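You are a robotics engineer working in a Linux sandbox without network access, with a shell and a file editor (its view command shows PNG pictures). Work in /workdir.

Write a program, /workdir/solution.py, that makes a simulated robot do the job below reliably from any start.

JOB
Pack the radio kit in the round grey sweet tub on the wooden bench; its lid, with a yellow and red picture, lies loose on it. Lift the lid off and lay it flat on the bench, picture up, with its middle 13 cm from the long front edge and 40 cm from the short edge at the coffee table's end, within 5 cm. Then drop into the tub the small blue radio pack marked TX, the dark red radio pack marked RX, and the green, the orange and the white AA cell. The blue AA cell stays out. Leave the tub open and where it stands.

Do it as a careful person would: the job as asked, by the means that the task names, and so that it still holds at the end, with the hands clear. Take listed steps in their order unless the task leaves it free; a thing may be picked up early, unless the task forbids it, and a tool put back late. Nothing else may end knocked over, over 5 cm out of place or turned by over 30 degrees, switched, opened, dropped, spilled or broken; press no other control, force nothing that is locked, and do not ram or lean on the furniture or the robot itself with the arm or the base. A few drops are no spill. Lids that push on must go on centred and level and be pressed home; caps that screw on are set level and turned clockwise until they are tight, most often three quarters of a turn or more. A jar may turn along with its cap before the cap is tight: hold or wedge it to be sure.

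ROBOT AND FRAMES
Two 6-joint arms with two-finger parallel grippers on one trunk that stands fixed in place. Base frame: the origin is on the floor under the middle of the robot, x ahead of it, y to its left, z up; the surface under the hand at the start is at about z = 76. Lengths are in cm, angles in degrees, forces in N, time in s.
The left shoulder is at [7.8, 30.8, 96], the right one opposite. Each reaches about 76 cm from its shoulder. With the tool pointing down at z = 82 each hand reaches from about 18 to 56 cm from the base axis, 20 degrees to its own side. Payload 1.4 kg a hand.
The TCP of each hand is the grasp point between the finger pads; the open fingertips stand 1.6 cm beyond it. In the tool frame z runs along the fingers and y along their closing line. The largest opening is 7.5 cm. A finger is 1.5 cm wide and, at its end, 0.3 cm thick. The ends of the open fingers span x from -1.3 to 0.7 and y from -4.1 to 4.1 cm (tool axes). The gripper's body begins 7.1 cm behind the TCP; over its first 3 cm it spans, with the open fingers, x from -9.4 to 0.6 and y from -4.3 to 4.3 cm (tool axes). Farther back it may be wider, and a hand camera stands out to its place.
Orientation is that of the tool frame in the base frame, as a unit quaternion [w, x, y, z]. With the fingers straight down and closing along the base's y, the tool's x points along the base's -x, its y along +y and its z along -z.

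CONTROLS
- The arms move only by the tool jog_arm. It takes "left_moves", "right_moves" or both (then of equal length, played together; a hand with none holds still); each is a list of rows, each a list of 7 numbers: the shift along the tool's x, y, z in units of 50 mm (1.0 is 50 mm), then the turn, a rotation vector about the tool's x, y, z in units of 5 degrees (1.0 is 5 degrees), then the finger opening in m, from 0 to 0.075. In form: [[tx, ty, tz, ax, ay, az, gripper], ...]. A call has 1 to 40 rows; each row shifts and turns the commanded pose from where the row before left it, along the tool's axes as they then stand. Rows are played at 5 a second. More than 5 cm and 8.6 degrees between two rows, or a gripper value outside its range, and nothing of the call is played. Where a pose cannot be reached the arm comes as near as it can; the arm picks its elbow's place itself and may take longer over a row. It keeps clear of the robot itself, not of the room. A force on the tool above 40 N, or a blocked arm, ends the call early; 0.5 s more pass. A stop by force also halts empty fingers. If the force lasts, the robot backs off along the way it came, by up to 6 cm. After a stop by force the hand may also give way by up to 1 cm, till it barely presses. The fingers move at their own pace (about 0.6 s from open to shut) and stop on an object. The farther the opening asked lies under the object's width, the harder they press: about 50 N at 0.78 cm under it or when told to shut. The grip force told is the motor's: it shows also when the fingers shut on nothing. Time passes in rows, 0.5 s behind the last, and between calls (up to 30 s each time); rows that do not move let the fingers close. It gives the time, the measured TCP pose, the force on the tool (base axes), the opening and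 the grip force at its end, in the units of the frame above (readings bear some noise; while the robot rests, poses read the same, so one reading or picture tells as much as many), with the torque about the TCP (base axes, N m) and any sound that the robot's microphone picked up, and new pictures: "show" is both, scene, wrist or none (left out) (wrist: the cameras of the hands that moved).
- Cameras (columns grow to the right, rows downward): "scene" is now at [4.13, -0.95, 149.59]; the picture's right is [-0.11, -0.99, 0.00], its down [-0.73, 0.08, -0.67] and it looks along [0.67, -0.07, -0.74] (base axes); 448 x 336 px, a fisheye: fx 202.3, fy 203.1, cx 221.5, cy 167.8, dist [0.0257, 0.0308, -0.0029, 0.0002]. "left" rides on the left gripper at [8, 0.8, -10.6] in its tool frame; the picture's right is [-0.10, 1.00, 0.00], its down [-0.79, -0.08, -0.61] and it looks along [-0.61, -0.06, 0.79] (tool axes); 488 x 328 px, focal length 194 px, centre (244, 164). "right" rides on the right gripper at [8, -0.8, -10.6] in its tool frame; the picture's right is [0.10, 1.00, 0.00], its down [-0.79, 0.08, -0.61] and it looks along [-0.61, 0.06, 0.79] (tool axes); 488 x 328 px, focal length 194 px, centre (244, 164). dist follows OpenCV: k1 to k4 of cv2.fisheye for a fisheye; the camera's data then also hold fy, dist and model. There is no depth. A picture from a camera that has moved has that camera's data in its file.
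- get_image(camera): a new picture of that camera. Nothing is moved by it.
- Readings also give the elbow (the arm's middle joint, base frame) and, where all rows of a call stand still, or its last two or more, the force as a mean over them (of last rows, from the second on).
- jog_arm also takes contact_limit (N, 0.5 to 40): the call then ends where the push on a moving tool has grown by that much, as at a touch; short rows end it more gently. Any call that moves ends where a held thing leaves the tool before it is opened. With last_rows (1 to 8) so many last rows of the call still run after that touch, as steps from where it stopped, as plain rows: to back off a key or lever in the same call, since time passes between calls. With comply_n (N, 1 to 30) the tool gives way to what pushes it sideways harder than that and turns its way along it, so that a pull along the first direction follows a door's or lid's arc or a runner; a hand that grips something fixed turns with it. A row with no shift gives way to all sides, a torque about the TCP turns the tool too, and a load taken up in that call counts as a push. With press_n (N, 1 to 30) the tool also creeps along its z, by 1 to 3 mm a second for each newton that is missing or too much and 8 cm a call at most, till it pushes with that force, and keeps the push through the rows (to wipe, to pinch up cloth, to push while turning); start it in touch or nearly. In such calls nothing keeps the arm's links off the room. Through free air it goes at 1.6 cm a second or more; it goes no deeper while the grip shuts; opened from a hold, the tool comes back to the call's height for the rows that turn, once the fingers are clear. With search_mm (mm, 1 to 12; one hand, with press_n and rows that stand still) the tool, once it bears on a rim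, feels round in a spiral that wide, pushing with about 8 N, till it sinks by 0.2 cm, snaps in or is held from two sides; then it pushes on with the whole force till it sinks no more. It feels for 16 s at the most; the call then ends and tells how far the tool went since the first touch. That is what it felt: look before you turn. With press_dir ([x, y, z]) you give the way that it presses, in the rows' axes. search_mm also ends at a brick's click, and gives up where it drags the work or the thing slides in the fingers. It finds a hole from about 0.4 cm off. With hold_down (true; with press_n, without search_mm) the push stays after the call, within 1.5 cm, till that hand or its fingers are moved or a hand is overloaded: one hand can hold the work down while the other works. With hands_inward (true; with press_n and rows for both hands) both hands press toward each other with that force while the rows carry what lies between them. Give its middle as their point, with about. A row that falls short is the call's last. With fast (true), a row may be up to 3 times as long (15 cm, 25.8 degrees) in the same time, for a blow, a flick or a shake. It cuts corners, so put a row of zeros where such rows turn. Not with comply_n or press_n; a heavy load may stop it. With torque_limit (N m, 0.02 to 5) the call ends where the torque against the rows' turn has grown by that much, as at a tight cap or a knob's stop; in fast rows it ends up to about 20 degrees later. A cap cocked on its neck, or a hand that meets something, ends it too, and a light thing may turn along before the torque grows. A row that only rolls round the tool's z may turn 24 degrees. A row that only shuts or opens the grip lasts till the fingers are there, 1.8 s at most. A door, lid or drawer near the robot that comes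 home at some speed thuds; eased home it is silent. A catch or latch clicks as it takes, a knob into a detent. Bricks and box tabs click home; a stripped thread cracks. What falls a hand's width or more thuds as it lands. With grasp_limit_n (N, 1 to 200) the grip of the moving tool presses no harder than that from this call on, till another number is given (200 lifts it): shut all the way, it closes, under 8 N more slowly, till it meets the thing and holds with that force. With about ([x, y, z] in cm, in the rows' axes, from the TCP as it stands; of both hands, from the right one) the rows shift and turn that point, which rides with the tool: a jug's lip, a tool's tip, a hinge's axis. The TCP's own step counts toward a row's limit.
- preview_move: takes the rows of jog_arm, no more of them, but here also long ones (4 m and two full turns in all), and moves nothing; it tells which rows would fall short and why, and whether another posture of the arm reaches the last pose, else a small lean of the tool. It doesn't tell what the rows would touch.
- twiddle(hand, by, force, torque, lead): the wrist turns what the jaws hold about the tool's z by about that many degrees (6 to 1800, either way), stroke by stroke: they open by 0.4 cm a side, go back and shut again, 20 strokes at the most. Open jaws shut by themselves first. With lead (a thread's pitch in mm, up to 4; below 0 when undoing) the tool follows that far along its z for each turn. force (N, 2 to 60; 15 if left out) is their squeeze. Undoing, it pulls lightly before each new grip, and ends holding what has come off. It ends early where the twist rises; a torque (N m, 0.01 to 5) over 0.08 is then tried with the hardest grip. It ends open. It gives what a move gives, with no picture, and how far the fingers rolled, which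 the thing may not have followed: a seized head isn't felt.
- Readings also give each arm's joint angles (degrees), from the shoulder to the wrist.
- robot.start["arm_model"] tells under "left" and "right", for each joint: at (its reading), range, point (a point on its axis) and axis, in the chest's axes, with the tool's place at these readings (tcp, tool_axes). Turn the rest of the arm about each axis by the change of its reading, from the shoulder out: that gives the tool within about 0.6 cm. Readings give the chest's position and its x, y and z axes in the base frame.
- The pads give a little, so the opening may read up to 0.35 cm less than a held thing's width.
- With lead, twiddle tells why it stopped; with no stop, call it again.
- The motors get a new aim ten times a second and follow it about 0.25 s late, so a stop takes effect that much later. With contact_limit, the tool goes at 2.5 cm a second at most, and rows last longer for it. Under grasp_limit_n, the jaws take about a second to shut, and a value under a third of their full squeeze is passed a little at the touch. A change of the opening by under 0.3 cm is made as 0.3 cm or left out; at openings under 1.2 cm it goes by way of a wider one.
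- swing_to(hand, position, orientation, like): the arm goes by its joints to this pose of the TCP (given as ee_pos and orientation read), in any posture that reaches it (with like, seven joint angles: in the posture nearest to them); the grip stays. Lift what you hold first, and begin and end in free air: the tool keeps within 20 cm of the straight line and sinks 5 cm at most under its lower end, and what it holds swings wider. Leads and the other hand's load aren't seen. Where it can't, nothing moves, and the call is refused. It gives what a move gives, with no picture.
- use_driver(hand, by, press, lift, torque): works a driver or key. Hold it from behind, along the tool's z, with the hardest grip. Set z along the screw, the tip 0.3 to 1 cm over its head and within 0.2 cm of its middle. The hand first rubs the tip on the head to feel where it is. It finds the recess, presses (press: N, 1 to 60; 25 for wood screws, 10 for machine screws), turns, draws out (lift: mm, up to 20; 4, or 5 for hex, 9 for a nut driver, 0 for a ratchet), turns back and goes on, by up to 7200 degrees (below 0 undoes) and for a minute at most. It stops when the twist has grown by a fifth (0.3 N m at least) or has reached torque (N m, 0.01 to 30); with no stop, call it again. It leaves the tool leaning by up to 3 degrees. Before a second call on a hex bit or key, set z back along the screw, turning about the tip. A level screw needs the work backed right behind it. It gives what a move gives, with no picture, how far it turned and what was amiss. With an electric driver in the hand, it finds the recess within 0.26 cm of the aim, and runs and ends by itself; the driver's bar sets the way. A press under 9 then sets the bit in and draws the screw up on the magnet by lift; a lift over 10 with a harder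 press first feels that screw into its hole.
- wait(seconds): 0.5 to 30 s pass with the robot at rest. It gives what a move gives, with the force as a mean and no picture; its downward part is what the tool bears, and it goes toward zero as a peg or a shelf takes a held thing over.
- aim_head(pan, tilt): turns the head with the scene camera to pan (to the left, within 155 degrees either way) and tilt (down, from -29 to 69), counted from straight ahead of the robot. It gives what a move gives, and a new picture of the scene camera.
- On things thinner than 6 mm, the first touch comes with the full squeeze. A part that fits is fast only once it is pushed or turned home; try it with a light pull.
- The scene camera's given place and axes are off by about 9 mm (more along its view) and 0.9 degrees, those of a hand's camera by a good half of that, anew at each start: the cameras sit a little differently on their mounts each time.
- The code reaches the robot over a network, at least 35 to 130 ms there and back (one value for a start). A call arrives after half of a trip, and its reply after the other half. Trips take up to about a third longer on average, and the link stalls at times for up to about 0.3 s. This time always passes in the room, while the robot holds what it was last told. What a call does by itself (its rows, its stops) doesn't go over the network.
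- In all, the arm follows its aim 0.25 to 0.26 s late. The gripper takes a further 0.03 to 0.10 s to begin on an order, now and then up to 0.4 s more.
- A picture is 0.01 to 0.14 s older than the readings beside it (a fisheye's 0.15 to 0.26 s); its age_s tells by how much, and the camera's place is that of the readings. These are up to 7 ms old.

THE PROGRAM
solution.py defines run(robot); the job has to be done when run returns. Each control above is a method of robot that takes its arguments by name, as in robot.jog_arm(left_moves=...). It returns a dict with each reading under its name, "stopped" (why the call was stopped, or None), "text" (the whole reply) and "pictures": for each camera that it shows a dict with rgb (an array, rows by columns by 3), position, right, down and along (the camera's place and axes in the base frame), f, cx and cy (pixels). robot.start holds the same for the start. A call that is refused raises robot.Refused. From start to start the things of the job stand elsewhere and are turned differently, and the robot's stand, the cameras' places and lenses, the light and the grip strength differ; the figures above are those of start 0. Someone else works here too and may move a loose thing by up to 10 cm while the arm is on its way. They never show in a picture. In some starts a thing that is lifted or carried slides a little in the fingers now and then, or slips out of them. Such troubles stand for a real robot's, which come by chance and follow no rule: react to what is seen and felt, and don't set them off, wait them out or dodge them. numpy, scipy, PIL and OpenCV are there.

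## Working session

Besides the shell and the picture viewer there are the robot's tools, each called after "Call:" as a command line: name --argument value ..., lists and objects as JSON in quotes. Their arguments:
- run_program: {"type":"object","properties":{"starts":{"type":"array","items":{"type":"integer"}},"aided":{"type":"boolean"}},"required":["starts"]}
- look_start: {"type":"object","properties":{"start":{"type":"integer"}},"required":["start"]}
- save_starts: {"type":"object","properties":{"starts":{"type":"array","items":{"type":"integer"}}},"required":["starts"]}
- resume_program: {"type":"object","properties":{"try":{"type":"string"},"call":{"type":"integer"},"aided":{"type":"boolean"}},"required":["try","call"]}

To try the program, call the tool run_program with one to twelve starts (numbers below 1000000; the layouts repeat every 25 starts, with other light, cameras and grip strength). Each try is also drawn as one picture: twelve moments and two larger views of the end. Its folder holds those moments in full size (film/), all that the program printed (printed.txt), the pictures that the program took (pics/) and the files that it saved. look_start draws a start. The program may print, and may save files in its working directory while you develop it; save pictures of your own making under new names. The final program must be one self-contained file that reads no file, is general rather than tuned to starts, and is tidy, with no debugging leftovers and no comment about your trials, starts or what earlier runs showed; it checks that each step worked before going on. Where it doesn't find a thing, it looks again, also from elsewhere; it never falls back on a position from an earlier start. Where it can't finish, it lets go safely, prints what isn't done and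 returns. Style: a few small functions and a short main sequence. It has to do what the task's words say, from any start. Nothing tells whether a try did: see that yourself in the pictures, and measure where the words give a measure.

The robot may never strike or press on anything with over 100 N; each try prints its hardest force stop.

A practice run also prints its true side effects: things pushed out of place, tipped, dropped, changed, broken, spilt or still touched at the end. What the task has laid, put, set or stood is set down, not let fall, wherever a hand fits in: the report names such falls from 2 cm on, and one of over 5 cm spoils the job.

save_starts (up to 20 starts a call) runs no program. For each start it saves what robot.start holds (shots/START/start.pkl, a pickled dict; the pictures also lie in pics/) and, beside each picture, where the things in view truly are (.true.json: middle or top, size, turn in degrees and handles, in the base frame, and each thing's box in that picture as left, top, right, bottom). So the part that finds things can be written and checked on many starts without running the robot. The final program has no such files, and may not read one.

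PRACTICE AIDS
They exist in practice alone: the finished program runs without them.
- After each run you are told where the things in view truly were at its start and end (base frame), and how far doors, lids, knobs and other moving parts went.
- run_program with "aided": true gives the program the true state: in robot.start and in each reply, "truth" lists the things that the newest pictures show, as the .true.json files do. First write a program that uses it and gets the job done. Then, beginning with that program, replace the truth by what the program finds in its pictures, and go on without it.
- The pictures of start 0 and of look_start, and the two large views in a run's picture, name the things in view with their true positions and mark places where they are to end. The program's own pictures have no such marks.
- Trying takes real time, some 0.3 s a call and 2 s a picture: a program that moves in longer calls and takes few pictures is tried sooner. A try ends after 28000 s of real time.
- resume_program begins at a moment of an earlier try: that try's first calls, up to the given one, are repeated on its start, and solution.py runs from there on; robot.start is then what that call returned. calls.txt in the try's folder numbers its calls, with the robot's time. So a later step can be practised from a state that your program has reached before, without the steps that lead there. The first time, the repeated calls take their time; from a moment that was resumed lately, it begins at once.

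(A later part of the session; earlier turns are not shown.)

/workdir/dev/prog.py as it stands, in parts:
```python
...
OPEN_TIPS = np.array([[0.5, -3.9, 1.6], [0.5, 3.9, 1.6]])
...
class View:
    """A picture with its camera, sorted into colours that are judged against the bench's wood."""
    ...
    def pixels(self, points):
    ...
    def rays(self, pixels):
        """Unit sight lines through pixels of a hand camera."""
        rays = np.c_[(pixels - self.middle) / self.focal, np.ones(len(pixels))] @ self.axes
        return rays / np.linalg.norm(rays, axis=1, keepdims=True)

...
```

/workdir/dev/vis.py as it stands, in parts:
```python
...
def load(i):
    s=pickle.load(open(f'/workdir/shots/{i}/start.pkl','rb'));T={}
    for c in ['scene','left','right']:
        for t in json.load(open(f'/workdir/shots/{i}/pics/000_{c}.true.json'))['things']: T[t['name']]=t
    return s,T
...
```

Call:
run_program --starts '[3,7,37,38,39,40,41,42,43,44]' --aided true

```text
start 3: the program ran to its end; ended at 217 s after 151 calls; force stops 0; side effects: none; picture: runs/013_start3/film.png
truly, at the start (base frame, cm): sweet tub lid middle [45.7, -1.0, 81.3], turned -90.0 degrees; green AA cell middle [43.2, -36.1, 76.7], turned -16.0 degrees; sweet tub middle [48.0, 0.0, 78.5], turned -90.0 degrees; orange AA cell middle [55.3, -28.8, 76.7], turned -64.0 degrees; white AA cell middle [55.9, -19.8, 76.7], turned 17.0 degrees; radio receiver middle [48.5, -17.0, 77.3], turned -90.0 degrees; radio transmitter middle [36.5, -17.0, 77.3], turned -90.0 degrees; cable test button middle [63.6, 37.0, 80.5], slid to -0.0 (shut 0.0, open 0.2); cable tester power switch middle [64.9, 48.1, 80.6], turned to -12.0 degrees (shut -12.0, open 12.0); erase button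 middle [64.4, -12.3, 80.5], slid to -0.0 (shut 0.0, open 0.2); stop button middle [64.0, -9.7, 80.5], slid to -0.0 (shut 0.0, open 0.2); backup drive power switch middle [64.6, -19.2, 80.0], turned to -12.0 degrees (shut -12.0, open 12.0); record button middle [63.6, -7.1, 80.5], slid to -0.0 (shut 0.0, open 0.2); recorder power switch middle [63.3, -4.4, 80.6], turned to -12.0 degrees (shut -12.0, open 12.0); card backup drive middle [64.5, -22.5, 77.8], turned -101.0 degrees; cable tester middle [67.2, 42.0, 78.2], turned -97.0 degrees
truly, at the end (base frame, cm): sweet tub lid middle [44.6, 26.7, 76.2], turned -92.0 degrees; sweet tub middle [48.0, 0.0, 78.5], turned -90.0 degrees; orange AA cell middle [50.0, -2.8, 77.1], turned -51.0 degrees; white AA cell middle [52.2, -5.1, 77.1], turned 129.0 degrees; radio receiver middle [49.7, 0.1, 77.7], turned -52.0 degrees; radio transmitter middle [46.2, 3.3, 77.7], turned -49.0 degrees; blue AA cell middle [63.0, -50.8, 76.7], turned -55.0 degrees; cell test button middle [67.0, -36.4, 78.5], slid to -0.0 (shut 0.0, open 0.2); clear adapter pack middle [66.5, -62.5, 76.8], turned -99.0 degrees
truly, parts that move: cable test button slides from 0 (shut) to 2 (open) mm: -0 at the start, -0 to -0 on the way, -0 at the end; cable tester power switch turns from -12 (shut) to 12 (open) degrees: -12 at the start, -12 to -12 on the way, -12 at the end; erase button slides from 0 (shut) to 2 (open) mm: -0 at the start, -0 to -0 on the way, -0 at the end; stop button slides from 0 (shut) to 2 (open) mm: -0 at the start, -0 to -0 on the way, -0 at the end; backup drive power switch turns from -12 (shut) to 12 (open) degrees: -12 at the start, -12 to -12 on the way, -12 at the end; record button slides from 0 (shut) to 2 (open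) mm: -0 at the start, -0 to -0 on the way, -0 at the end; recorder power switch turns from -12 (shut) to 12 (open) degrees: -12 at the start, -12 to -12 on the way, -12 at the end; copy button slides from 0 (shut) to 2 (open) mm: -0 at the start, -0 to -0 on the way, -0 at the end
The kit is packed and the lid lies at its place.

start 7: the program ran to its end; ended at 205 s after 139 calls; force stops 0; side effects: none; picture: runs/013_start7/film.png
truly, at the start (base frame, cm): sweet tub lid middle [40.7, 4.0, 81.3], turned -90.0 degrees; green AA cell middle [28.6, -18.1, 76.7], turned -37.0 degrees; sweet tub middle [43.0, 5.0, 78.5], turned -90.0 degrees; orange AA cell middle [43.2, -24.9, 76.7], turned 134.0 degrees; white AA cell middle [37.5, -33.3, 76.7], turned 106.0 degrees; radio receiver middle [43.5, -12.0, 77.3], turned -90.0 degrees; radio transmitter middle [31.5, -12.0, 77.3], turned -90.0 degrees; radio transmitter power button middle [28.4, -12.0, 78.7], slid to -0.0 (shut 0.0, open 0.2); copy button middle [57.4, -17.1, 79.9], slid to -0.0 (shut 0.0, open 0.2); backup drive power switch middle [59.6, -14.2, 80.0], turned to -12.0 degrees (shut -12.0, open 12.0); cable test button middle [58.6, 42.0, 80.5], slid to -0.0 (shut 0.0, open 0.2); card backup drive middle [59.5, -17.5, 77.8], turned -101.0 degrees; red memory card middle [61.3, -17.9, 79.5], turned -101.0 degrees; erase button middle [59.4, -7.3, 80.5], slid to -0.0 (shut 0.0, open 0.2); stop button middle [59.0, -4.7, 80.5], slid to -0.0 (shut 0.0, open 0.2); cell test button middle [62.0, -31.4, 78.5], slid to -0.0 (shut 0.0, open 0.2)
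truly, at the end (base frame, cm): sweet tub lid middle [40.2, 28.9, 76.2], turned -88.0 degrees; test bench top [63.5, -5.0, 76.0], turned -90.0 degrees; sweet tub middle [42.9, 5.3, 78.5], turned -91.0 degrees; radio receiver middle [43.5, 5.2, 77.7], turned -52.0 degrees; radio transmitter middle [39.8, 8.1, 77.7], turned -47.0 degrees; blue AA cell middle [58.0, -45.8, 76.7], turned -55.0 degrees; clear adapter pack middle [61.5, -57.5, 76.8], turned -99.0 degrees; cell test button middle [62.0, -31.4, 78.5], slid to -0.0 (shut 0.0, open 0.2); sponge middle [61.5, -69.0, 77.6]; cell tester middle [63.5, -29.5, 77.6], turned -80.0 degrees
truly, parts that move: radio transmitter power button slides from 0 (shut) to 2 (open) mm: -0 at the start, -0 to -0 on the way, -0 at the end; copy button slides from 0 (shut) to 2 (open) mm: -0 at the start, -0 to -0 on the way, -0 at the end; backup drive power switch turns from -12 (shut) to 12 (open) degrees: -12 at the start, -12 to -12 on the way, -12 at the end; cable test button slides from 0 (shut) to 2 (open) mm: -0 at the start, -0 to -0 on the way, -0 at the end; erase button slides from 0 (shut) to 2 (open) mm: -0 at the start, -0 to -0 on the way, -0 at the end; stop button slides from 0 (shut) to 2 (open) mm: -0 at the start, -0 to -0 on the way, -0 at the end; cell test button slides from 0 (shut) to 2 (open) mm: -0 at the start, -0 to -0 on the way, -0 at the end; record button slides from 0 (shut) to 2 (open) mm: -0 at the start, -0 to -0 on the way, -0 at the end
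The kit is packed and the lid lies at its place.

start 37: the program ran to its end; ended at 206 s after 144 calls; force stops 0; side effects: none; picture: runs/013_start37/film.png
truly, at the start (base frame, cm): sweet tub lid middle [45.7, -1.0, 81.3], turned -90.0 degrees; green AA cell middle [42.8, -22.5, 76.7], turned 94.0 degrees; sweet tub middle [48.0, 0.0, 78.5], turned -90.0 degrees; orange AA cell middle [47.6, -37.8, 76.7], turned -18.0 degrees; white AA cell middle [47.0, -28.4, 76.7], turned -155.0 degrees; radio receiver middle [48.5, -17.0, 77.3], turned -90.0 degrees; radio transmitter middle [36.5, -17.0, 77.3], turned -90.0 degrees; copy button middle [62.4, -22.1, 79.9], slid to -0.0 (shut 0.0, open 0.2); cable test button middle [63.6, 37.0, 80.5], slid to -0.0 (shut 0.0, open 0.2); cable tester power switch middle [64.9, 48.1, 80.6], turned to -12.0 degrees (shut -12.0, open 12.0); backup drive power switch middle [64.6, -19.2, 80.0], turned to -12.0 degrees (shut -12.0, open 12.0); card backup drive middle [64.5, -22.5, 77.8], turned -101.0 degrees; erase button middle [64.4, -12.3, 80.5], slid to -0.0 (shut 0.0, open 0.2); red memory card middle [66.3, -22.9, 79.5], turned -101.0 degrees; stop button middle [64.0, -9.7, 80.5], slid to -0.0 (shut 0.0, open 0.2); cable tester middle [67.2, 42.0, 78.2], turned -97.0 degrees
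truly, at the end (base frame, cm): sweet tub lid middle [45.0, 23.8, 76.2], turned -91.0 degrees; sweet tub middle [47.9, 0.2, 78.5], turned -90.0 degrees; radio receiver middle [50.4, 0.3, 77.7], turned -56.0 degrees; radio transmitter middle [46.9, 4.4, 77.7], turned -58.0 degrees; blue AA cell middle [63.0, -50.8, 76.7], turned -55.0 degrees; clear adapter pack middle [66.5, -62.5, 76.8], turned -99.0 degrees; cell test button middle [67.0, -36.4, 78.5], slid to -0.0 (shut 0.0, open 0.2)
truly, parts that move: copy button slides from 0 (shut) to 2 (open) mm: -0 at the start, -0 to -0 on the way, -0 at the end; cable test button slides from 0 (shut) to 2 (open) mm: -0 at the start, -0 to -0 on the way, -0 at the end; cable tester power switch turns from -12 (shut) to 12 (open) degrees: -12 at the start, -12 to -12 on the way, -12 at the end; backup drive power switch turns from -12 (shut) to 12 (open) degrees: -12 at the start, -12 to -12 on the way, -12 at the end; erase button slides from 0 (shut) to 2 (open) mm: -0 at the start, -0 to -0 on the way, -0 at the end; stop button slides from 0 (shut) to 2 (open) mm: -0 at the start, -0 to -0 on the way, -0 at the end; record button slides from 0 (shut) to 2 (open) mm: -0 at the start, -0 to -0 on the way, -0 at the end; recorder power switch turns from -12 (shut) to 12 (open) degrees: -12 at the start, -12 to -12 on the way, -12 at the end
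The kit is packed and the lid lies at its place.

start 38: the program ran to its end; ended at 221 s after 156 calls; force stops 0; side effects: none; picture: runs/013_start38/film.png
truly, at the start (base frame, cm): sweet tub lid middle [45.7, 4.0, 81.3], turned -90.0 degrees; green AA cell middle [37.5, -23.5, 76.7], turned 39.0 degrees; sweet tub middle [48.0, 5.0, 78.5], turned -90.0 degrees; orange AA cell middle [57.9, -34.4, 76.7], turned 107.0 degrees; white AA cell middle [47.8, -26.9, 76.7], turned -91.0 degrees; radio receiver middle [48.5, -12.0, 77.3], turned -90.0 degrees; radio transmitter middle [36.5, -12.0, 77.3], turned -90.0 degrees; copy button middle [62.4, -17.1, 79.9], slid to -0.0 (shut 0.0, open 0.2); cable test button middle [63.6, 42.0, 80.5], slid to -0.0 (shut 0.0, open 0.2); backup drive power switch middle [64.6, -14.2, 80.0], turned to -12.0 degrees (shut -12.0, open 12.0); card backup drive middle [64.5, -17.5, 77.8], turned -101.0 degrees; red memory card middle [66.3, -17.9, 79.5], turned -101.0 degrees; erase button middle [64.4, -7.3, 80.5], slid to -0.0 (shut 0.0, open 0.2); cable tester power switch middle [64.9, 53.1, 80.6], turned to -12.0 degrees (shut -12.0, open 12.0); cell test button middle [67.0, -31.4, 78.5], slid to -0.0 (shut 0.0, open 0.2); tone generator power switch middle [63.4, 26.7, 80.4], turned to -12.0 degrees (shut -12.0, open 12.0)
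truly, at the end (base frame, cm): sweet tub lid middle [45.2, 31.0, 76.2], turned -87.0 degrees; test bench top [68.5, -5.0, 76.0], turned -90.0 degrees; sweet tub middle [47.9, 5.3, 78.5], turned -90.0 degrees; radio receiver middle [48.6, 5.0, 77.7], turned -57.0 degrees; radio transmitter middle [44.8, 8.0, 77.7], turned -47.0 degrees; blue AA cell middle [63.0, -45.8, 76.7], turned -55.0 degrees; clear adapter pack middle [66.5, -57.5, 76.8], turned -99.0 degrees
truly, parts that move: copy button slides from 0 (shut) to 2 (open) mm: -0 at the start, -0 to -0 on the way, -0 at the end; cable test button slides from 0 (shut) to 2 (open) mm: -0 at the start, -0 to -0 on the way, -0 at the end; backup drive power switch turns from -12 (shut) to 12 (open) degrees: -12 at the start, -12 to -12 on the way, -12 at the end; erase button slides from 0 (shut) to 2 (open) mm: -0 at the start, -0 to -0 on the way, -0 at the end; cable tester power switch turns from -12 (shut) to 12 (open) degrees: -12 at the start, -12 to -12 on the way, -12 at the end; cell test button slides from 0 (shut) to 2 (open) mm: -0 at the start, -0 to -0 on the way, -0 at the end; tone generator power switch turns from -12 (shut) to 12 (open) degrees: -12 at the start, -12 to -12 on the way, -12 at the end; stop button slides from 0 (shut) to 2 (open) mm: -0 at the start, -0 to -0 on the way, -0 at the end
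The kit is packed and the lid lies at its place.

start 39: the program ran to its end; ended at 211 s after 146 calls; force stops 0; side effects: none; picture: runs/013_start39/film.png
truly, at the start (base frame, cm): sweet tub lid middle [45.7, 4.0, 81.3], turned -90.0 degrees; green AA cell middle [33.8, -25.5, 76.7], turned 25.0 degrees; sweet tub middle [48.0, 5.0, 78.5], turned -90.0 degrees; orange AA cell middle [54.5, -30.2, 76.7], turned -150.0 degrees; white AA cell middle [41.2, -21.1, 76.7], turned 176.0 degrees; radio receiver middle [48.5, -12.0, 77.3], turned -90.0 degrees; radio transmitter middle [36.5, -12.0, 77.3], turned -90.0 degrees; copy button middle [62.4, -17.1, 79.9], slid to -0.0 (shut 0.0, open 0.2); backup drive power switch middle [64.6, -14.2, 80.0], turned to -12.0 degrees (shut -12.0, open 12.0); card backup drive middle [64.5, -17.5, 77.8], turned -101.0 degrees; red memory card middle [66.3, -17.9, 79.5], turned -101.0 degrees; cable test button middle [63.6, 42.0, 80.5], slid to -0.0 (shut 0.0, open 0.2); erase button middle [64.4, -7.3, 80.5], slid to -0.0 (shut 0.0, open 0.2); stop button middle [64.0, -4.7, 80.5], slid to -0.0 (shut 0.0, open 0.2); cell test button middle [67.0, -31.4, 78.5], slid to -0.0 (shut 0.0, open 0.2); record button middle [63.6, -2.1, 80.5], slid to -0.0 (shut 0.0, open 0.2)
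truly, at the end (base frame, cm): sweet tub lid middle [45.2, 31.0, 76.2], turned -90.0 degrees; test bench top [68.5, -5.0, 76.0], turned -90.0 degrees; sweet tub middle [47.9, 5.2, 78.5], turned -91.0 degrees; radio receiver middle [48.1, 5.0, 77.7], turned -52.0 degrees; radio transmitter middle [44.7, 7.9, 77.7], turned -46.0 degrees; blue AA cell middle [63.0, -45.8, 76.7], turned -55.0 degrees; clear adapter pack middle [66.5, -57.5, 76.8], turned -99.0 degrees
truly, parts that move: copy button slides from 0 (shut) to 2 (open) mm: -0 at the start, -0 to -0 on the way, -0 at the end; backup drive power switch turns from -12 (shut) to 12 (open) degrees: -12 at the start, -12 to -12 on the way, -12 at the end; cable test button slides from 0 (shut) to 2 (open) mm: -0 at the start, -0 to -0 on the way, -0 at the end; erase button slides from 0 (shut) to 2 (open) mm: -0 at the start, -0 to -0 on the way, -0 at the end; stop button slides from 0 (shut) to 2 (open) mm: -0 at the start, -0 to -0 on the way, -0 at the end; cell test button slides from 0 (shut) to 2 (open) mm: -0 at the start, -0 to -0 on the way, -0 at the end; record button slides from 0 (shut) to 2 (open) mm: -0 at the start, -0 to -0 on the way, -0 at the end; recorder power switch turns from -12 (shut) to 12 (open) degrees: -12 at the start, -12 to -12 on the way, -12 at the end
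The kit is packed and the lid lies at its place.

start 40: the program ran to its end; ended at 212 s after 144 calls; force stops 0; side effects: none; picture: runs/013_start40/film.png
truly, at the start (base frame, cm): sweet tub lid middle [45.7, 4.0, 81.3], turned -90.0 degrees; green AA cell middle [34.4, -7.1, 76.7], turned -98.0 degrees; sweet tub middle [48.0, 5.0, 78.5], turned -90.0 degrees; orange AA cell middle [56.5, -26.4, 76.7], turned -146.0 degrees; radio receiver middle [48.5, -12.0, 77.3], turned -90.0 degrees; radio transmitter middle [36.5, -12.0, 77.3], turned -90.0 degrees; copy button middle [62.4, -17.1, 79.9], slid to -0.0 (shut 0.0, open 0.2); backup drive power switch middle [64.6, -14.2, 80.0], turned to -12.0 degrees (shut -12.0, open 12.0); cable test button middle [63.6, 42.0, 80.5], slid to -0.0 (shut 0.0, open 0.2); erase button middle [64.4, -7.3, 80.5], slid to -0.0 (shut 0.0, open 0.2); stop button middle [64.0, -4.7, 80.5], slid to -0.0 (shut 0.0, open 0.2); card backup drive middle [64.5, -17.5, 77.8], turned -101.0 degrees; record button middle [63.6, -2.1, 80.5], slid to -0.0 (shut 0.0, open 0.2); red memory card middle [66.3, -17.9, 79.5], turned -101.0 degrees; recorder power switch middle [63.3, 0.6, 80.6], turned to -12.0 degrees (shut -12.0, open 12.0); cable tester power switch middle [64.9, 53.1, 80.6], turned to -12.0 degrees (shut -12.0, open 12.0)
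truly, at the end (base frame, cm): sweet tub lid middle [45.9, 29.9, 76.2], turned -91.0 degrees; test bench top [68.5, -5.0, 76.0], turned -90.0 degrees; sweet tub middle [48.3, 5.6, 78.5], turned -89.0 degrees; radio receiver middle [48.7, 5.6, 77.7], turned -47.0 degrees; radio transmitter middle [45.8, 8.5, 77.7], turned -50.0 degrees; blue AA cell middle [63.0, -45.8, 76.7], turned -55.0 degrees; clear adapter pack middle [66.5, -57.5, 76.8], turned -99.0 degrees
truly, parts that move: copy button slides from 0 (shut) to 2 (open) mm: -0 at the start, -0 to -0 on the way, -0 at the end; backup drive power switch turns from -12 (shut) to 12 (open) degrees: -12 at the start, -12 to -12 on the way, -12 at the end; cable test button slides from 0 (shut) to 2 (open) mm: -0 at the start, -0 to -0 on the way, -0 at the end; erase button slides from 0 (shut) to 2 (open) mm: -0 at the start, -0 to -0 on the way, -0 at the end; stop button slides from 0 (shut) to 2 (open) mm: -0 at the start, -0 to -0 on the way, -0 at the end; record button slides from 0 (shut) to 2 (open) mm: -0 at the start, -0 to -0 on the way, -0 at the end; recorder power switch turns from -12 (shut) to 12 (open) degrees: -12 at the start, -12 to -12 on the way, -12 at the end; cable tester power switch turns from -12 (shut) to 12 (open) degrees: -12 at the start, -12 to -12 on the way, -12 at the end
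The kit is packed and the lid lies at its place.

start 41: the program ran to its end; ended at 209 s after 145 calls; force stops 0; side effects: none; picture: runs/013_start41/film.png
truly, at the start (base frame, cm): sweet tub lid middle [40.7, 4.0, 81.3], turned -90.0 degrees; test bench top [63.5, -5.0, 76.0], turned -90.0 degrees; green AA cell middle [37.5, -20.4, 76.7], turned -120.0 degrees; sweet tub middle [43.0, 5.0, 78.5], turned -90.0 degrees; orange AA cell middle [44.6, -16.6, 76.7], turned -103.0 degrees; white AA cell middle [32.1, -28.8, 76.7], turned 14.0 degrees; radio receiver middle [43.5, -12.0, 77.3], turned -90.0 degrees; radio transmitter middle [31.5, -12.0, 77.3], turned -90.0 degrees; radio transmitter power button middle [28.4, -12.0, 78.7], slid to -0.0 (shut 0.0, open 0.2); copy button middle [57.4, -17.1, 79.9], slid to -0.0 (shut 0.0, open 0.2); cable test button middle [58.6, 42.0, 80.5], slid to -0.0 (shut 0.0, open 0.2); backup drive power switch middle [59.6, -14.2, 80.0], turned to -12.0 degrees (shut -12.0, open 12.0); erase button middle [59.4, -7.3, 80.5], slid to -0.0 (shut 0.0, open 0.2); stop button middle [59.0, -4.7, 80.5], slid to -0.0 (shut 0.0, open 0.2); card backup drive middle [59.5, -17.5, 77.8], turned -101.0 degrees; record button middle [58.6, -2.1, 80.5], slid to -0.0 (shut 0.0, open 0.2)
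truly, at the end (base frame, cm): sweet tub lid middle [40.7, 29.0, 76.2], turned -90.0 degrees; test bench top [63.5, -5.0, 76.0], turned -90.0 degrees; sweet tub middle [43.0, 5.5, 78.5], turned -92.0 degrees; white AA cell middle [45.5, 1.7, 78.1], turned 132.0 degrees; radio receiver middle [43.5, 5.3, 77.7], turned -51.0 degrees; radio transmitter middle [40.6, 8.3, 77.7], turned -47.0 degrees; blue AA cell middle [58.0, -45.8, 76.7], turned -55.0 degrees; clear adapter pack middle [61.5, -57.5, 76.8], turned -99.0 degrees; cell test button middle [62.0, -31.4, 78.5], slid to -0.0 (shut 0.0, open 0.2); sponge middle [61.5, -69.0, 77.6]; cell tester middle [63.5, -29.5, 77.6], turned -80.0 degrees
truly, parts that move: radio transmitter power button slides from 0 (shut) to 2 (open) mm: -0 at the start, -0 to -0 on the way, -0 at the end; copy button slides from 0 (shut) to 2 (open) mm: -0 at the start, -0 to -0 on the way, -0 at the end; cable test button slides from 0 (shut) to 2 (open) mm: -0 at the start, -0 to -0 on the way, -0 at the end; backup drive power switch turns from -12 (shut) to 12 (open) degrees: -12 at the start, -12 to -12 on the way, -12 at the end; erase button slides from 0 (shut) to 2 (open) mm: -0 at the start, -0 to -0 on the way, -0 at the end; stop button slides from 0 (shut) to 2 (open) mm: -0 at the start, -0 to -0 on the way, -0 at the end; record button slides from 0 (shut) to 2 (open) mm: -0 at the start, -0 to -0 on the way, -0 at the end; cell test button slides from 0 (shut) to 2 (open) mm: -0 at the start, -0 to -0 on the way, -0 at the end
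The kit is packed and the lid lies at its place.

start 42: the program ran to its end; ended at 207 s after 143 calls; force stops 0; side effects: none; picture: runs/013_start42/film.png
truly, at the start (base frame, cm): sweet tub lid middle [40.7, 4.0, 81.3], turned -90.0 degrees; green AA cell middle [36.4, -31.9, 76.7], turned 47.0 degrees; sweet tub middle [43.0, 5.0, 78.5], turned -90.0 degrees; orange AA cell middle [33.9, -19.5, 76.7], turned 138.0 degrees; white AA cell middle [43.0, -30.4, 76.7], turned -29.0 degrees; radio receiver middle [43.5, -12.0, 77.3], turned -90.0 degrees; radio transmitter middle [31.5, -12.0, 77.3], turned -90.0 degrees; radio transmitter power button middle [28.4, -12.0, 78.7], slid to -0.0 (shut 0.0, open 0.2); copy button middle [57.4, -17.1, 79.9], slid to -0.0 (shut 0.0, open 0.2); cable test button middle [58.6, 42.0, 80.5], slid to -0.0 (shut 0.0, open 0.2); backup drive power switch middle [59.6, -14.2, 80.0], turned to -12.0 degrees (shut -12.0, open 12.0); card backup drive middle [59.5, -17.5, 77.8], turned -101.0 degrees; red memory card middle [61.3, -17.9, 79.5], turned -101.0 degrees; tone generator power switch middle [58.4, 26.7, 80.4], turned to -12.0 degrees (shut -12.0, open 12.0); erase button middle [59.4, -7.3, 80.5], slid to -0.0 (shut 0.0, open 0.2); cell test button middle [62.0, -31.4, 78.5], slid to -0.0 (shut 0.0, open 0.2)
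truly, at the end (base frame, cm): sweet tub lid middle [40.1, 31.5, 76.2], turned -88.0 degrees; test bench top [63.5, -5.0, 76.0], turned -90.0 degrees; green AA cell middle [46.2, 0.3, 77.1], turned 130.0 degrees; sweet tub middle [42.6, 5.3, 78.5], turned -89.0 degrees; radio receiver middle [43.4, 5.5, 77.7], turned -48.0 degrees; radio transmitter middle [40.6, 8.8, 77.7], turned -46.0 degrees; blue AA cell middle [58.0, -45.8, 76.7], turned -55.0 degrees; clear adapter pack middle [61.5, -57.5, 76.8], turned -99.0 degrees; cell test button middle [62.0, -31.4, 78.5], slid to -0.0 (shut 0.0, open 0.2); sponge middle [61.5, -69.0, 77.6]; cell tester middle [63.5, -29.5, 77.6], turned -80.0 degrees
truly, parts that move: radio transmitter power button slides from 0 (shut) to 2 (open) mm: -0 at the start, -0 to -0 on the way, -0 at the end; copy button slides from 0 (shut) to 2 (open) mm: -0 at the start, -0 to -0 on the way, -0 at the end; cable test button slides from 0 (shut) to 2 (open) mm: -0 at the start, -0 to -0 on the way, -0 at the end; backup drive power switch turns from -12 (shut) to 12 (open) degrees: -12 at the start, -12 to -12 on the way, -12 at the end; tone generator power switch turns from -12 (shut) to 12 (open) degrees: -12 at the start, -12 to -12 on the way, -12 at the end; erase button slides from 0 (shut) to 2 (open) mm: -0 at the start, -0 to -0 on the way, -0 at the end; cell test button slides from 0 (shut) to 2 (open) mm: -0 at the start, -0 to -0 on the way, -0 at the end; stop button slides from 0 (shut) to 2 (open) mm: -0 at the start, -0 to -0 on the way, -0 at the end
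The kit is packed and the lid lies at its place.

start 43: the program ran to its end; ended at 11 s after 8 calls; force stops 0; side effects: none; picture: runs/013_start43/film.png
truly, at the start (base frame, cm): sweet tub lid middle [40.7, -1.0, 81.3], turned -90.0 degrees; green AA cell middle [37.4, -25.1, 76.7], turned 177.0 degrees; sweet tub middle [43.0, 0.0, 78.5], turned -90.0 degrees; orange AA cell middle [49.8, -28.1, 76.7], turned 110.0 degrees; white AA cell middle [52.9, -33.7, 76.7], turned 1.0 degrees; radio receiver middle [43.5, -17.0, 77.3], turned -90.0 degrees; radio transmitter middle [31.5, -17.0, 77.3], turned -90.0 degrees; radio transmitter power button middle [28.4, -17.0, 78.7], slid to -0.0 (shut 0.0, open 0.2); copy button middle [57.4, -22.1, 79.9], slid to -0.0 (shut 0.0, open 0.2); backup drive power switch middle [59.6, -19.2, 80.0], turned to -12.0 degrees (shut -12.0, open 12.0); cable test button middle [58.6, 37.0, 80.5], slid to -0.0 (shut 0.0, open 0.2); erase button middle [59.4, -12.3, 80.5], slid to -0.0 (shut 0.0, open 0.2); card backup drive middle [59.5, -22.5, 77.8], turned -101.0 degrees; red memory card middle [61.3, -22.9, 79.5], turned -101.0 degrees; stop button middle [59.0, -9.7, 80.5], slid to -0.0 (shut 0.0, open 0.2); record button middle [58.6, -7.1, 80.5], slid to -0.0 (shut 0.0, open 0.2)
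truly, at the end (base frame, cm): sweet tub lid middle [40.7, -1.0, 81.3], turned -90.0 degrees; test bench top [63.5, -10.0, 76.0], turned -90.0 degrees; green AA cell middle [37.4, -25.1, 76.7], turned 177.0 degrees; sweet tub middle [43.0, 0.0, 78.5], turned -90.0 degrees; orange AA cell middle [49.8, -28.1, 76.7], turned 110.0 degrees; white AA cell middle [52.9, -33.7, 76.7], turned 1.0 degrees; radio receiver middle [43.5, -17.0, 77.3], turned -90.0 degrees; radio transmitter middle [31.5, -17.0, 77.3], turned -90.0 degrees; blue AA cell middle [58.0, -50.8, 76.7], turned -55.0 degrees; radio receiver power button middle [40.4, -17.0, 78.7], slid to -0.0 (shut 0.0, open 0.2); clear adapter pack middle [61.5, -62.5, 76.8], turned -99.0 degrees; cell tester middle [63.5, -34.5, 77.6], turned -80.0 degrees; copy button middle [57.4, -22.1, 79.9], slid to -0.0 (shut 0.0, open 0.2); sponge middle [61.5, -74.0, 77.6]
truly, parts that move: radio transmitter power button slides from 0 (shut) to 2 (open) mm: -0 at the start, -0 to -0 on the way, -0 at the end; copy button slides from 0 (shut) to 2 (open) mm: -0 at the start, -0 to -0 on the way, -0 at the end; backup drive power switch turns from -12 (shut) to 12 (open) degrees: -12 at the start, -12 to -12 on the way, -12 at the end; cable test button slides from 0 (shut) to 2 (open) mm: -0 at the start, -0 to -0 on the way, -0 at the end; erase button slides from 0 (shut) to 2 (open) mm: -0 at the start, -0 to -0 on the way, -0 at the end; stop button slides from 0 (shut) to 2 (open) mm: -0 at the start, -0 to -0 on the way, -0 at the end; record button slides from 0 (shut) to 2 (open) mm: -0 at the start, -0 to -0 on the way, -0 at the end; recorder power switch turns from -12 (shut) to 12 (open) degrees: -12 at the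 start, -12 to -12 on the way, -12 at the end
Stopped: the hand camera does not show the fingertips
Not done: lid, TX pack, RX pack, green cell, orange cell, white cell

start 44: the program ran to its end; ended at 200 s after 143 calls; force stops 0; side effects: none; picture: runs/013_start44/film.png
truly, at the start (base frame, cm): sweet tub lid middle [40.7, 4.0, 81.3], turned -90.0 degrees; green AA cell middle [41.4, -30.6, 76.7], turned 89.0 degrees; sweet tub middle [43.0, 5.0, 78.5], turned -90.0 degrees; orange AA cell middle [44.6, -17.8, 76.7], turned 104.0 degrees; white AA cell middle [37.7, -18.3, 76.7], turned 142.0 degrees; radio receiver middle [43.5, -12.0, 77.3], turned -90.0 degrees; radio transmitter middle [31.5, -12.0, 77.3], turned -90.0 degrees; radio transmitter power button middle [28.4, -12.0, 78.7], slid to -0.0 (shut 0.0, open 0.2); copy button middle [57.4, -17.1, 79.9], slid to -0.0 (shut 0.0, open 0.2); cable test button middle [58.6, 42.0, 80.5], slid to -0.0 (shut 0.0, open 0.2); backup drive power switch middle [59.6, -14.2, 80.0], turned to -12.0 degrees (shut -12.0, open 12.0); erase button middle [59.4, -7.3, 80.5], slid to -0.0 (shut 0.0, open 0.2); card backup drive middle [59.5, -17.5, 77.8], turned -101.0 degrees; stop button middle [59.0, -4.7, 80.5], slid to -0.0 (shut 0.0, open 0.2); cable tester power switch middle [59.9, 53.1, 80.6], turned to -12.0 degrees (shut -12.0, open 12.0); red memory card middle [61.3, -17.9, 79.5], turned -101.0 degrees
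truly, at the end (base frame, cm): sweet tub lid middle [40.3, 29.5, 76.2], turned -92.0 degrees; test bench top [63.5, -5.0, 76.0], turned -90.0 degrees; sweet tub middle [42.7, 5.7, 78.5], turned -90.0 degrees; radio receiver middle [43.6, 5.8, 77.7], turned -47.0 degrees; radio transmitter middle [40.2, 8.6, 77.7], turned -49.0 degrees; blue AA cell middle [58.0, -45.8, 76.7], turned -55.0 degrees; clear adapter pack middle [61.5, -57.5, 76.8], turned -99.0 degrees; cell test button middle [62.0, -31.4, 78.5], slid to -0.0 (shut 0.0, open 0.2); sponge middle [61.5, -69.0, 77.6]; cell tester middle [63.5, -29.5, 77.6], turned -80.0 degrees
truly, parts that move: radio transmitter power button slides from 0 (shut) to 2 (open) mm: -0 at the start, -0 to -0 on the way, -0 at the end; copy button slides from 0 (shut) to 2 (open) mm: -0 at the start, -0 to -0 on the way, -0 at the end; cable test button slides from 0 (shut) to 2 (open) mm: -0 at the start, -0 to -0 on the way, -0 at the end; backup drive power switch turns from -12 (shut) to 12 (open) degrees: -12 at the start, -12 to -12 on the way, -12 at the end; erase button slides from 0 (shut) to 2 (open) mm: -0 at the start, -0 to -0 on the way, -0 at the end; stop button slides from 0 (shut) to 2 (open) mm: -0 at the start, -0 to -0 on the way, -0 at the end; cable tester power switch turns from -12 (shut) to 12 (open) degrees: -12 at the start, -12 to -12 on the way, -12 at the end; record button slides from 0 (shut) to 2 (open) mm: -0 at the start, -0 to -0 on the way, -0 at the end
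The kit is packed and the lid lies at its place.
```

```bash
cd /workdir/dev; ls ../runs/013_start43 ../runs/013_start43/pics; cat ../runs/013_start43/trace.txt; mv ../runs/013_start43 ../runs/x013_start43; python audit.py 013; mv ../runs/x013_start43 ../runs/013_start43; cat mont.py
```

```text
../runs/013_start43:
calls.txt
film
film.png
log.pkl
pics
printed.txt
solution.py
trace.txt

../runs/013_start43/pics:
000_left.json
000_left.png
000_right.json
000_right.png
000_scene.json
000_scene.png
004_right.json
004_right.png
006_right.json
006_right.png
008_right.json
008_right.png
  1   mv park x1 [ 14.    55.78 100.16] err [ 0.   -0.22  0.16] w 7.5 F [-1.1, -1.7, -1.0] 
  2   mv calibrate x1 [ 29.85 -50.17  98.04] err [-0.15 -0.17  0.04] w 7.5 F [-3.3, 2.5, -2.9] 
  3 find_lens None
  4   mv calibrate x1 [ 28.25 -40.15  94.11] err [ 0.25 -0.15  0.11] w 7.5 F [3.0, -1.4, -0.1] 
  5 find_lens None
  6   mv calibrate x1 [ 33.71 -29.75  92.03] err [-0.29  0.25  0.03] w 7.5 F [-3.1, -0.3, -0.3] 
  7 find_lens None
  8   mv park x1 [ 29.99 -49.72  97.88] err [-0.01  0.28 -0.12] w 7.5 F [-3.9, 3.0, -2.5] 
013_start3 lid [-0.4  1.7] z 76.2 t 0 | tub [0. 0.] 0.0 [] | r,z 3.8/77.7 1.7/77.7 5.0/77.1 3.4/77.1 6.6/77.1 | F (12, 'look', 102)
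     lookouts [1, 2, 1, 1, 2] 
013_start37 lid [ 0.  -1.2] z 76.2 t 0 | tub [-0.1  0.2] 0.0 [] | r,z 4.3/77.7 2.5/77.7 5.2/77.1 6.6/77.1 3.7/77.5 | F (8, 'put_in', 112)
     lookouts [1, 1, 1, 1, 1] RX 67 fit_circle None; gr 89 fit_circle None; or111 fit_circle None; or118 fit_circle None; wh143 fit_circle None
013_start38 lid [0.2 1. ] z 76.2 t 0 | tub [-0.1  0.3] 0.0 [] | r,z 4.1/77.7 0.8/77.7 5.8/77.1 3.9/77.1 4.9/78.0 | F (15, 'rise', 131)
     lookouts [1, 1, 2, 1, 1] wh155 fit_circle None
013_start39 lid [0.2 1. ] z 76.2 t 0 | tub [-0.1  0.2] -1.0 [] | r,z 4.2/77.7 0.3/77.7 5.3/77.1 3.4/77.1 4.4/78.0 | F (16, 'rise', 143)
     lookouts [1, 1, 1, 1, 1] wh145 fit_circle None
013_start40 lid [ 0.9 -0.1] z 76.2 t 0 | tub [0.3 0.6] 1.0 [(33, '', 0.7)] | r,z 3.8/77.7 0.4/77.7 6.1/77.1 3.2/77.1 4.6/77.1 | F (16, 'put_in', 92)
     lookouts [1, 1, 1, 1, 1] 
013_start41 lid [ 0.7 -1. ] z 76.2 t 0 | tub [0.  0.5] -2.0 [(33, '', 0.5)] | r,z 3.7/77.7 0.5/77.7 5.3/77.1 3.7/77.1 4.5/78.1 | F (11, 'put_in', 47)
     lookouts [1, 1, 1, 1, 1] 
013_start42 lid [0.1 1.5] z 76.2 t 0 | tub [-0.4  0.3] 1.0 [(32, '', 0.5)] | r,z 4.0/77.7 0.8/77.7 6.2/77.1 3.1/77.1 4.4/77.1 | F (13, 'rise', 116)
     lookouts [1, 1, 1, 1, 1] 
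013_start44 lid [ 0.3 -0.5] z 76.2 t 0 | tub [-0.3  0.7] 0.0 [(33, '', 0.8)] | r,z 3.8/77.7 0.9/77.7 5.4/77.1 3.4/77.1 4.4/78.0 | F (8, 'rise', 119)
     lookouts [1, 1, 1, 1, 1] 
013_start7 lid [ 0.2 -1.1] z 76.2 t 0 | tub [-0.1  0.3] -1.0 [] | r,z 4.2/77.7 0.6/77.7 5.6/77.1 3.5/77.1 4.7/77.9 | F (11, 'rise', 114)
     lookouts [1, 1, 1, 1, 1] 
import sys,glob
from PIL import Image,ImageDraw
# mont.py out cols scale files...
out,cols,sc=sys.argv[1],int(sys.argv[2]),float(sys.argv[3]);fs=sys.argv[4:]
w,h=int(488*sc),int(336*sc);M=Image.new('RGB',(w*cols,h*((len(fs)+cols-1)//cols)))
for k,f in enumerate(fs):
    im=Image.open(f).convert('RGB');s=min(w/im.width,h/im.height);im=im.resize((int(im.width*s),int(im.height*s)),Image.LANCZOS)
    ImageDraw.Draw(im).text((3,3),'/'.join(f.split('/')[-3::2]),fill=(0,255,255));M.paste(im,((k%cols)*w,(k//cols)*h))
M.save(out)
```

```bash
cd /workdir/dev; python mont.py /tmp/m.png 2 1.3 ../runs/013_start43/pics/00[0468]_right.png
```

```text
(no output)
```

View /tmp/m.png

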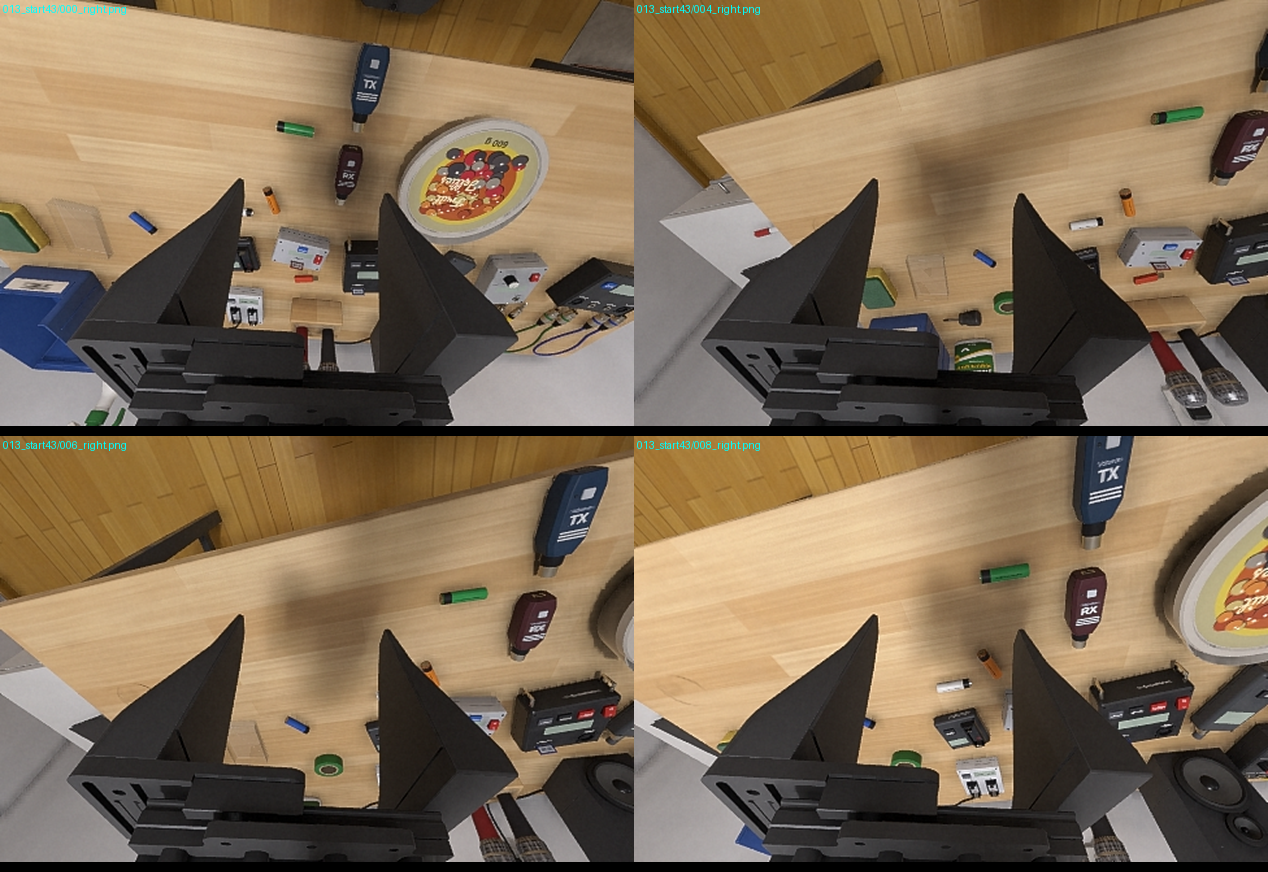

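```bash
cd /workdir/dev; cat ../runs/013_start43/pics/004_right.json; cat ../runs/013_start43/pics/000_right.json; ls ../runs/013_start43/pics; head -c 600 ../runs/013_start43/calls.txt; ls ../shots/0; grep -h find_lens ../runs/01[023]*/trace.txt
```

```text
{"position": [22.01, -48.09, 108.74], "right": [0.2519, 0.9678, -0.0027], "down": [0.7667, -0.1979, 0.6109], "along": [0.5905, -0.156, -0.7918], "f": 193.7, "cx": 244.0, "cy": 164.0, "age_s": 0.045}{"position": [24.22, -23.38, 110.88], "right": [-0.0977, 0.9952, 0.0066], "down": [0.7875, 0.0732, 0.6119], "along": [0.6085, 0.065, -0.7909], "f": 193.7, "cx": 244.0, "cy": 164.0, "age_s": 0.047}000_left.json
000_left.png
000_right.json
000_right.png
000_scene.json
000_scene.png
004_right.json
004_right.png
006_right.json
006_right.png
008_right.json
008_right.png
1 2.4 s jog_arm
2 5.2 s jog_arm
3 5.3 s get_image
4 6.9 s jog_arm
5 7.0 s get_image
6 8.7 s jog_arm
7 8.8 s get_image
8 11.2 s jog_arm
pics
start.pkl
  3 find_lens [  7.7   -0.79 -10.72]
  3 find_lens [  7.68  -0.97 -10.23]
  3 find_lens [  8.24  -0.43 -10.74]
  3 find_lens [  8.1   -0.17 -10.09]
  3 find_lens [  7.62  -0.77 -10.83]
  3 find_lens [  8.28  -0.53 -11.68]
  3 find_lens [  8.15  -0.36 -10.29]
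  3 find_lens [  7.38   0.08 -10.91]
  3 find_lens [  8.3   -0.74 -10.53]
  3 find_lens [  7.3   -1.15 -10.48]
  3 find_lens [ 7.84 -0.31 -9.3 ]
  3 find_lens [  7.53  -0.5  -10.34]
  3 find_lens [  7.97  -0.05 -10.72]
  3 find_lens [ 6.6   0.35 -9.79]
  3 find_lens [  7.22  -0.64 -10.2 ]
  3 find_lens [  7.69  -0.13 -10.92]
  3 find_lens [  7.65  -0.86 -10.3 ]
  3 find_lens [  7.69  -0.4  -10.55]
  3 find_lens [  8.25  -0.42 -10.08]
  3 find_lens None
  5 find_lens None
  7 find_lens None
  3 find_lens [  7.52  -0.49 -10.23]
  3 find_lens [ 8.26 -0.41 -9.61]
```

```bash
cd /workdir/dev; cat > t13.py <<'E'
import json,glob,pickle
from prog import *
from PIL import Image
def lens2(picture, light):
    view, sums = View(picture), np.zeros((3, 4))
    # nominal tool frame from camera
    R=np.array([[0.10,1.0,0],[-0.79,0.08,-0.61],[-0.61,0.06,0.79]]);u,s,vt=np.linalg.svd(R);R=u@vt
    axes=view.axes.T@R; tcp=view.position-axes@np.array([8,-0.8,-10.6]);px=[]
    for tip, (u, v) in zip(OPEN_TIPS, view.pixels(tcp + OPEN_TIPS @ axes.T).astype(int)):
        window = cv2.GaussianBlur(light, (0, 0), 0.7)[v - 30:v + 50, u - 35:u + 35]
        dark = window < (np.percentile(window[-8:], 10) + np.median(window[:15])) / 2
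        labels = cv2.connectedComponents(dark.astype("u1"))[1]
        rows, columns = np.nonzero(labels == np.bincount(labels[-1][dark[-1]]).argmax())
        pixel = [columns[rows <= rows.min() + 1].mean() + u - 35, rows.min() + v - 30];px.append((np.array(pixel)-[u,v]).round(1))
        ray = view.rays(np.array([pixel]))[0] @ axes
        across = np.eye(3) - np.outer(ray, ray)
        sums += np.c_[across, across @ tip]
    lens = np.linalg.solve(sums[:, :3], sums[:, 3])
    return lens.round(2), round(np.linalg.norm(across @ (tip - lens)),3),px
for d in sorted(glob.glob('../runs/01[023]*')):
    fs=[d+'/pics/000_right',d+'/pics/004_right']
    ims=[np.array(Image.open(f+'.png').convert('RGB')) for f in fs]
    p=json.load(open(fs[1]+'.json'));p['rgb']=ims[1]
    print(d[-11:],p['f'],*lens2(p,np.maximum(ims[0].max(2),ims[1].max(2)).astype('f4')))
E
python t13.py
```

```text
010_start25 193.7 [  7.7   -0.78 -10.71] 0.011 [array([ 0., -4.]), array([ 1., -4.])]
010_start26 193.7 [  7.68  -0.96 -10.28] 0.019 [array([ 1., -1.]), array([ 5., -1.])]
010_start27 193.7 [  8.23  -0.41 -10.73] 0.033 [array([-4.5,  2. ]), array([-5.6,  1. ])]
010_start28 193.7 [  8.11  -0.19 -10.1 ] 0.03 [array([-10.,   4.]), array([-6.5,  5. ])]
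012_start29 193.7 [  7.62  -0.78 -10.85] 0.011 [array([ 0.2, -6. ]), array([ 1., -6.])]Traceback (most recent call last):
  File "/workdir/dev/t13.py", line 22, in <module>
    ims=[np.array(Image.open(f+'.png').convert('RGB')) for f in fs]
                  ~~~~~~~~~~^^^^^^^^^^
    fp = builtins.open(filename, "rb")
FileNotFoundError: [Errno 2] No such file or directory: '../runs/012_start30/pics/004_right.png'
```

```bash
cd /workdir/dev; sed -i "s#fs=\[d+'/pics/000_right',d+'/pics/004_right'\]#fs=[f[:-4] for f in sorted(glob.glob(d+'/pics/*right.png'))[:2]]#" t13.py; python t13.py; ls ../runs/012_start30/pics
```

```text
010_start25 193.7 [  7.7   -0.78 -10.71] 0.011 [array([ 0., -4.]), array([ 1., -4.])]
010_start26 193.7 [  7.68  -0.96 -10.28] 0.019 [array([ 1., -1.]), array([ 5., -1.])]
010_start27 193.7 [  8.23  -0.41 -10.73] 0.033 [array([-4.5,  2. ]), array([-5.6,  1. ])]
010_start28 193.7 [  8.11  -0.19 -10.1 ] 0.03 [array([-10.,   4.]), array([-6.5,  5. ])]
012_start29 193.7 [  7.62  -0.78 -10.85] 0.011 [array([ 0.2, -6. ]), array([ 1., -6.])]
012_start30 193.7 [  8.27  -0.53 -11.71] 0.024 [array([ 0., -4.]), array([-6.5, -5. ])]
012_start31 193.7 [  8.14  -0.38 -10.31] 0.039 [array([-6.5,  4. ]), array([-4.5,  3. ])]
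012_start32 193.7 [  7.4    0.06 -10.91] 0.019 [array([-11.7, -10. ]), array([ -9.5, -10. ])]
012_start33 193.7 [  8.3   -0.71 -10.53] 0.006 [array([-1.,  4.]), array([-1.5,  4. ])]
012_start34 193.7 [  7.26  -1.18 -10.45] 0.024 [array([ 4.5, -7. ]), array([ 9., -7.])]
012_start35 193.7 [ 7.8  -0.34 -9.33] 0.047 [array([-11.,   6.]), array([-1.2,  8. ])]
012_start36 193.7 [  7.52  -0.54 -10.35] 0.02 [array([-4.9, -4. ]), array([-0.4, -4. ])]
/013_start3 193.7 [  7.96  -0.08 -10.74] 0.006 [array([-9.5, -2. ]), array([-9., -2.])]
013_start37 193.7 [ 6.6   0.36 -9.81] 0.012 [array([-22.1, -14. ]), array([ -8.2, -12. ])]
013_start38 193.7 [  7.2   -0.66 -10.17] 0.006 [array([-4., -7.]), array([ 2.9, -6. ])]
013_start39 193.7 [  7.67  -0.11 -10.9 ] 0.047 [array([-8.8, -6. ]), array([-8., -7.])]
013_start40 193.7 [  7.61  -0.87 -10.28] 0.016 [array([ 0., -2.]), array([ 4., -2.])]
013_start41 193.7 [  7.66  -0.43 -10.58] 0.014 [array([-5.5, -4. ]), array([-3., -4.])]
013_start42 193.7 [  8.22  -0.42 -10.11] 0.004 [array([-6.5,  6. ]), array([-3.8,  6. ])]
013_start43 193.7 [ 7.43 -0.56 -9.74] 0.075 [array([-6.6, -2. ]), array([2., 1.])]
013_start44 193.7 [  7.53  -0.47 -10.23] 0.021 [array([-6.2, -3. ]), array([-1., -3.])]
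/013_start7 193.7 [ 8.23 -0.4  -9.61] 0.007 [array([-8.5, 10. ]), array([-2.9, 10. ])]
000_left.json
000_left.png
000_right.json
000_right.png
000_scene.json
000_scene.png
003_right.json
003_right.png
004_scene.json
004_scene.png
008_right.json
008_right.png
010_right.json
010_right.png
037_scene.json
037_scene.png
041_right.json
041_right.png
043_right.json
043_right.png
046_right.json
046_right.png
048_right.json
048_right.png
050_right.json
050_right.png
057_right.json
057_right.png
065_right.json
065_right.png
068_right.json
068_right.png
070_right.json
070_right.png
072_right.json
072_right.png
077_right.json
077_right.png
080_right.json
080_right.png
083_right.json
083_right.png
085_right.json
085_right.png
093_right.json
093_right.png
101_right.json
101_right.png
103_right.json
103_right.png
106_right.json
106_right.png
108_right.json
108_right.png
110_right.json
110_right.png
118_right.json
118_right.png
126_right.json
126_right.png
128_right.json
128_right.png
131_right.json
131_right.png
133_right.json
133_right.png
135_right.json
135_right.png
143_right.json
143_right.png
151_right.json
151_right.png
153_right.json
153_right.png
156_right.json
156_right.png
158_right.json
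158_right.png
160_right.json
160_right.png
167_right.json
167_right.png
175_right.json
175_right.png
```

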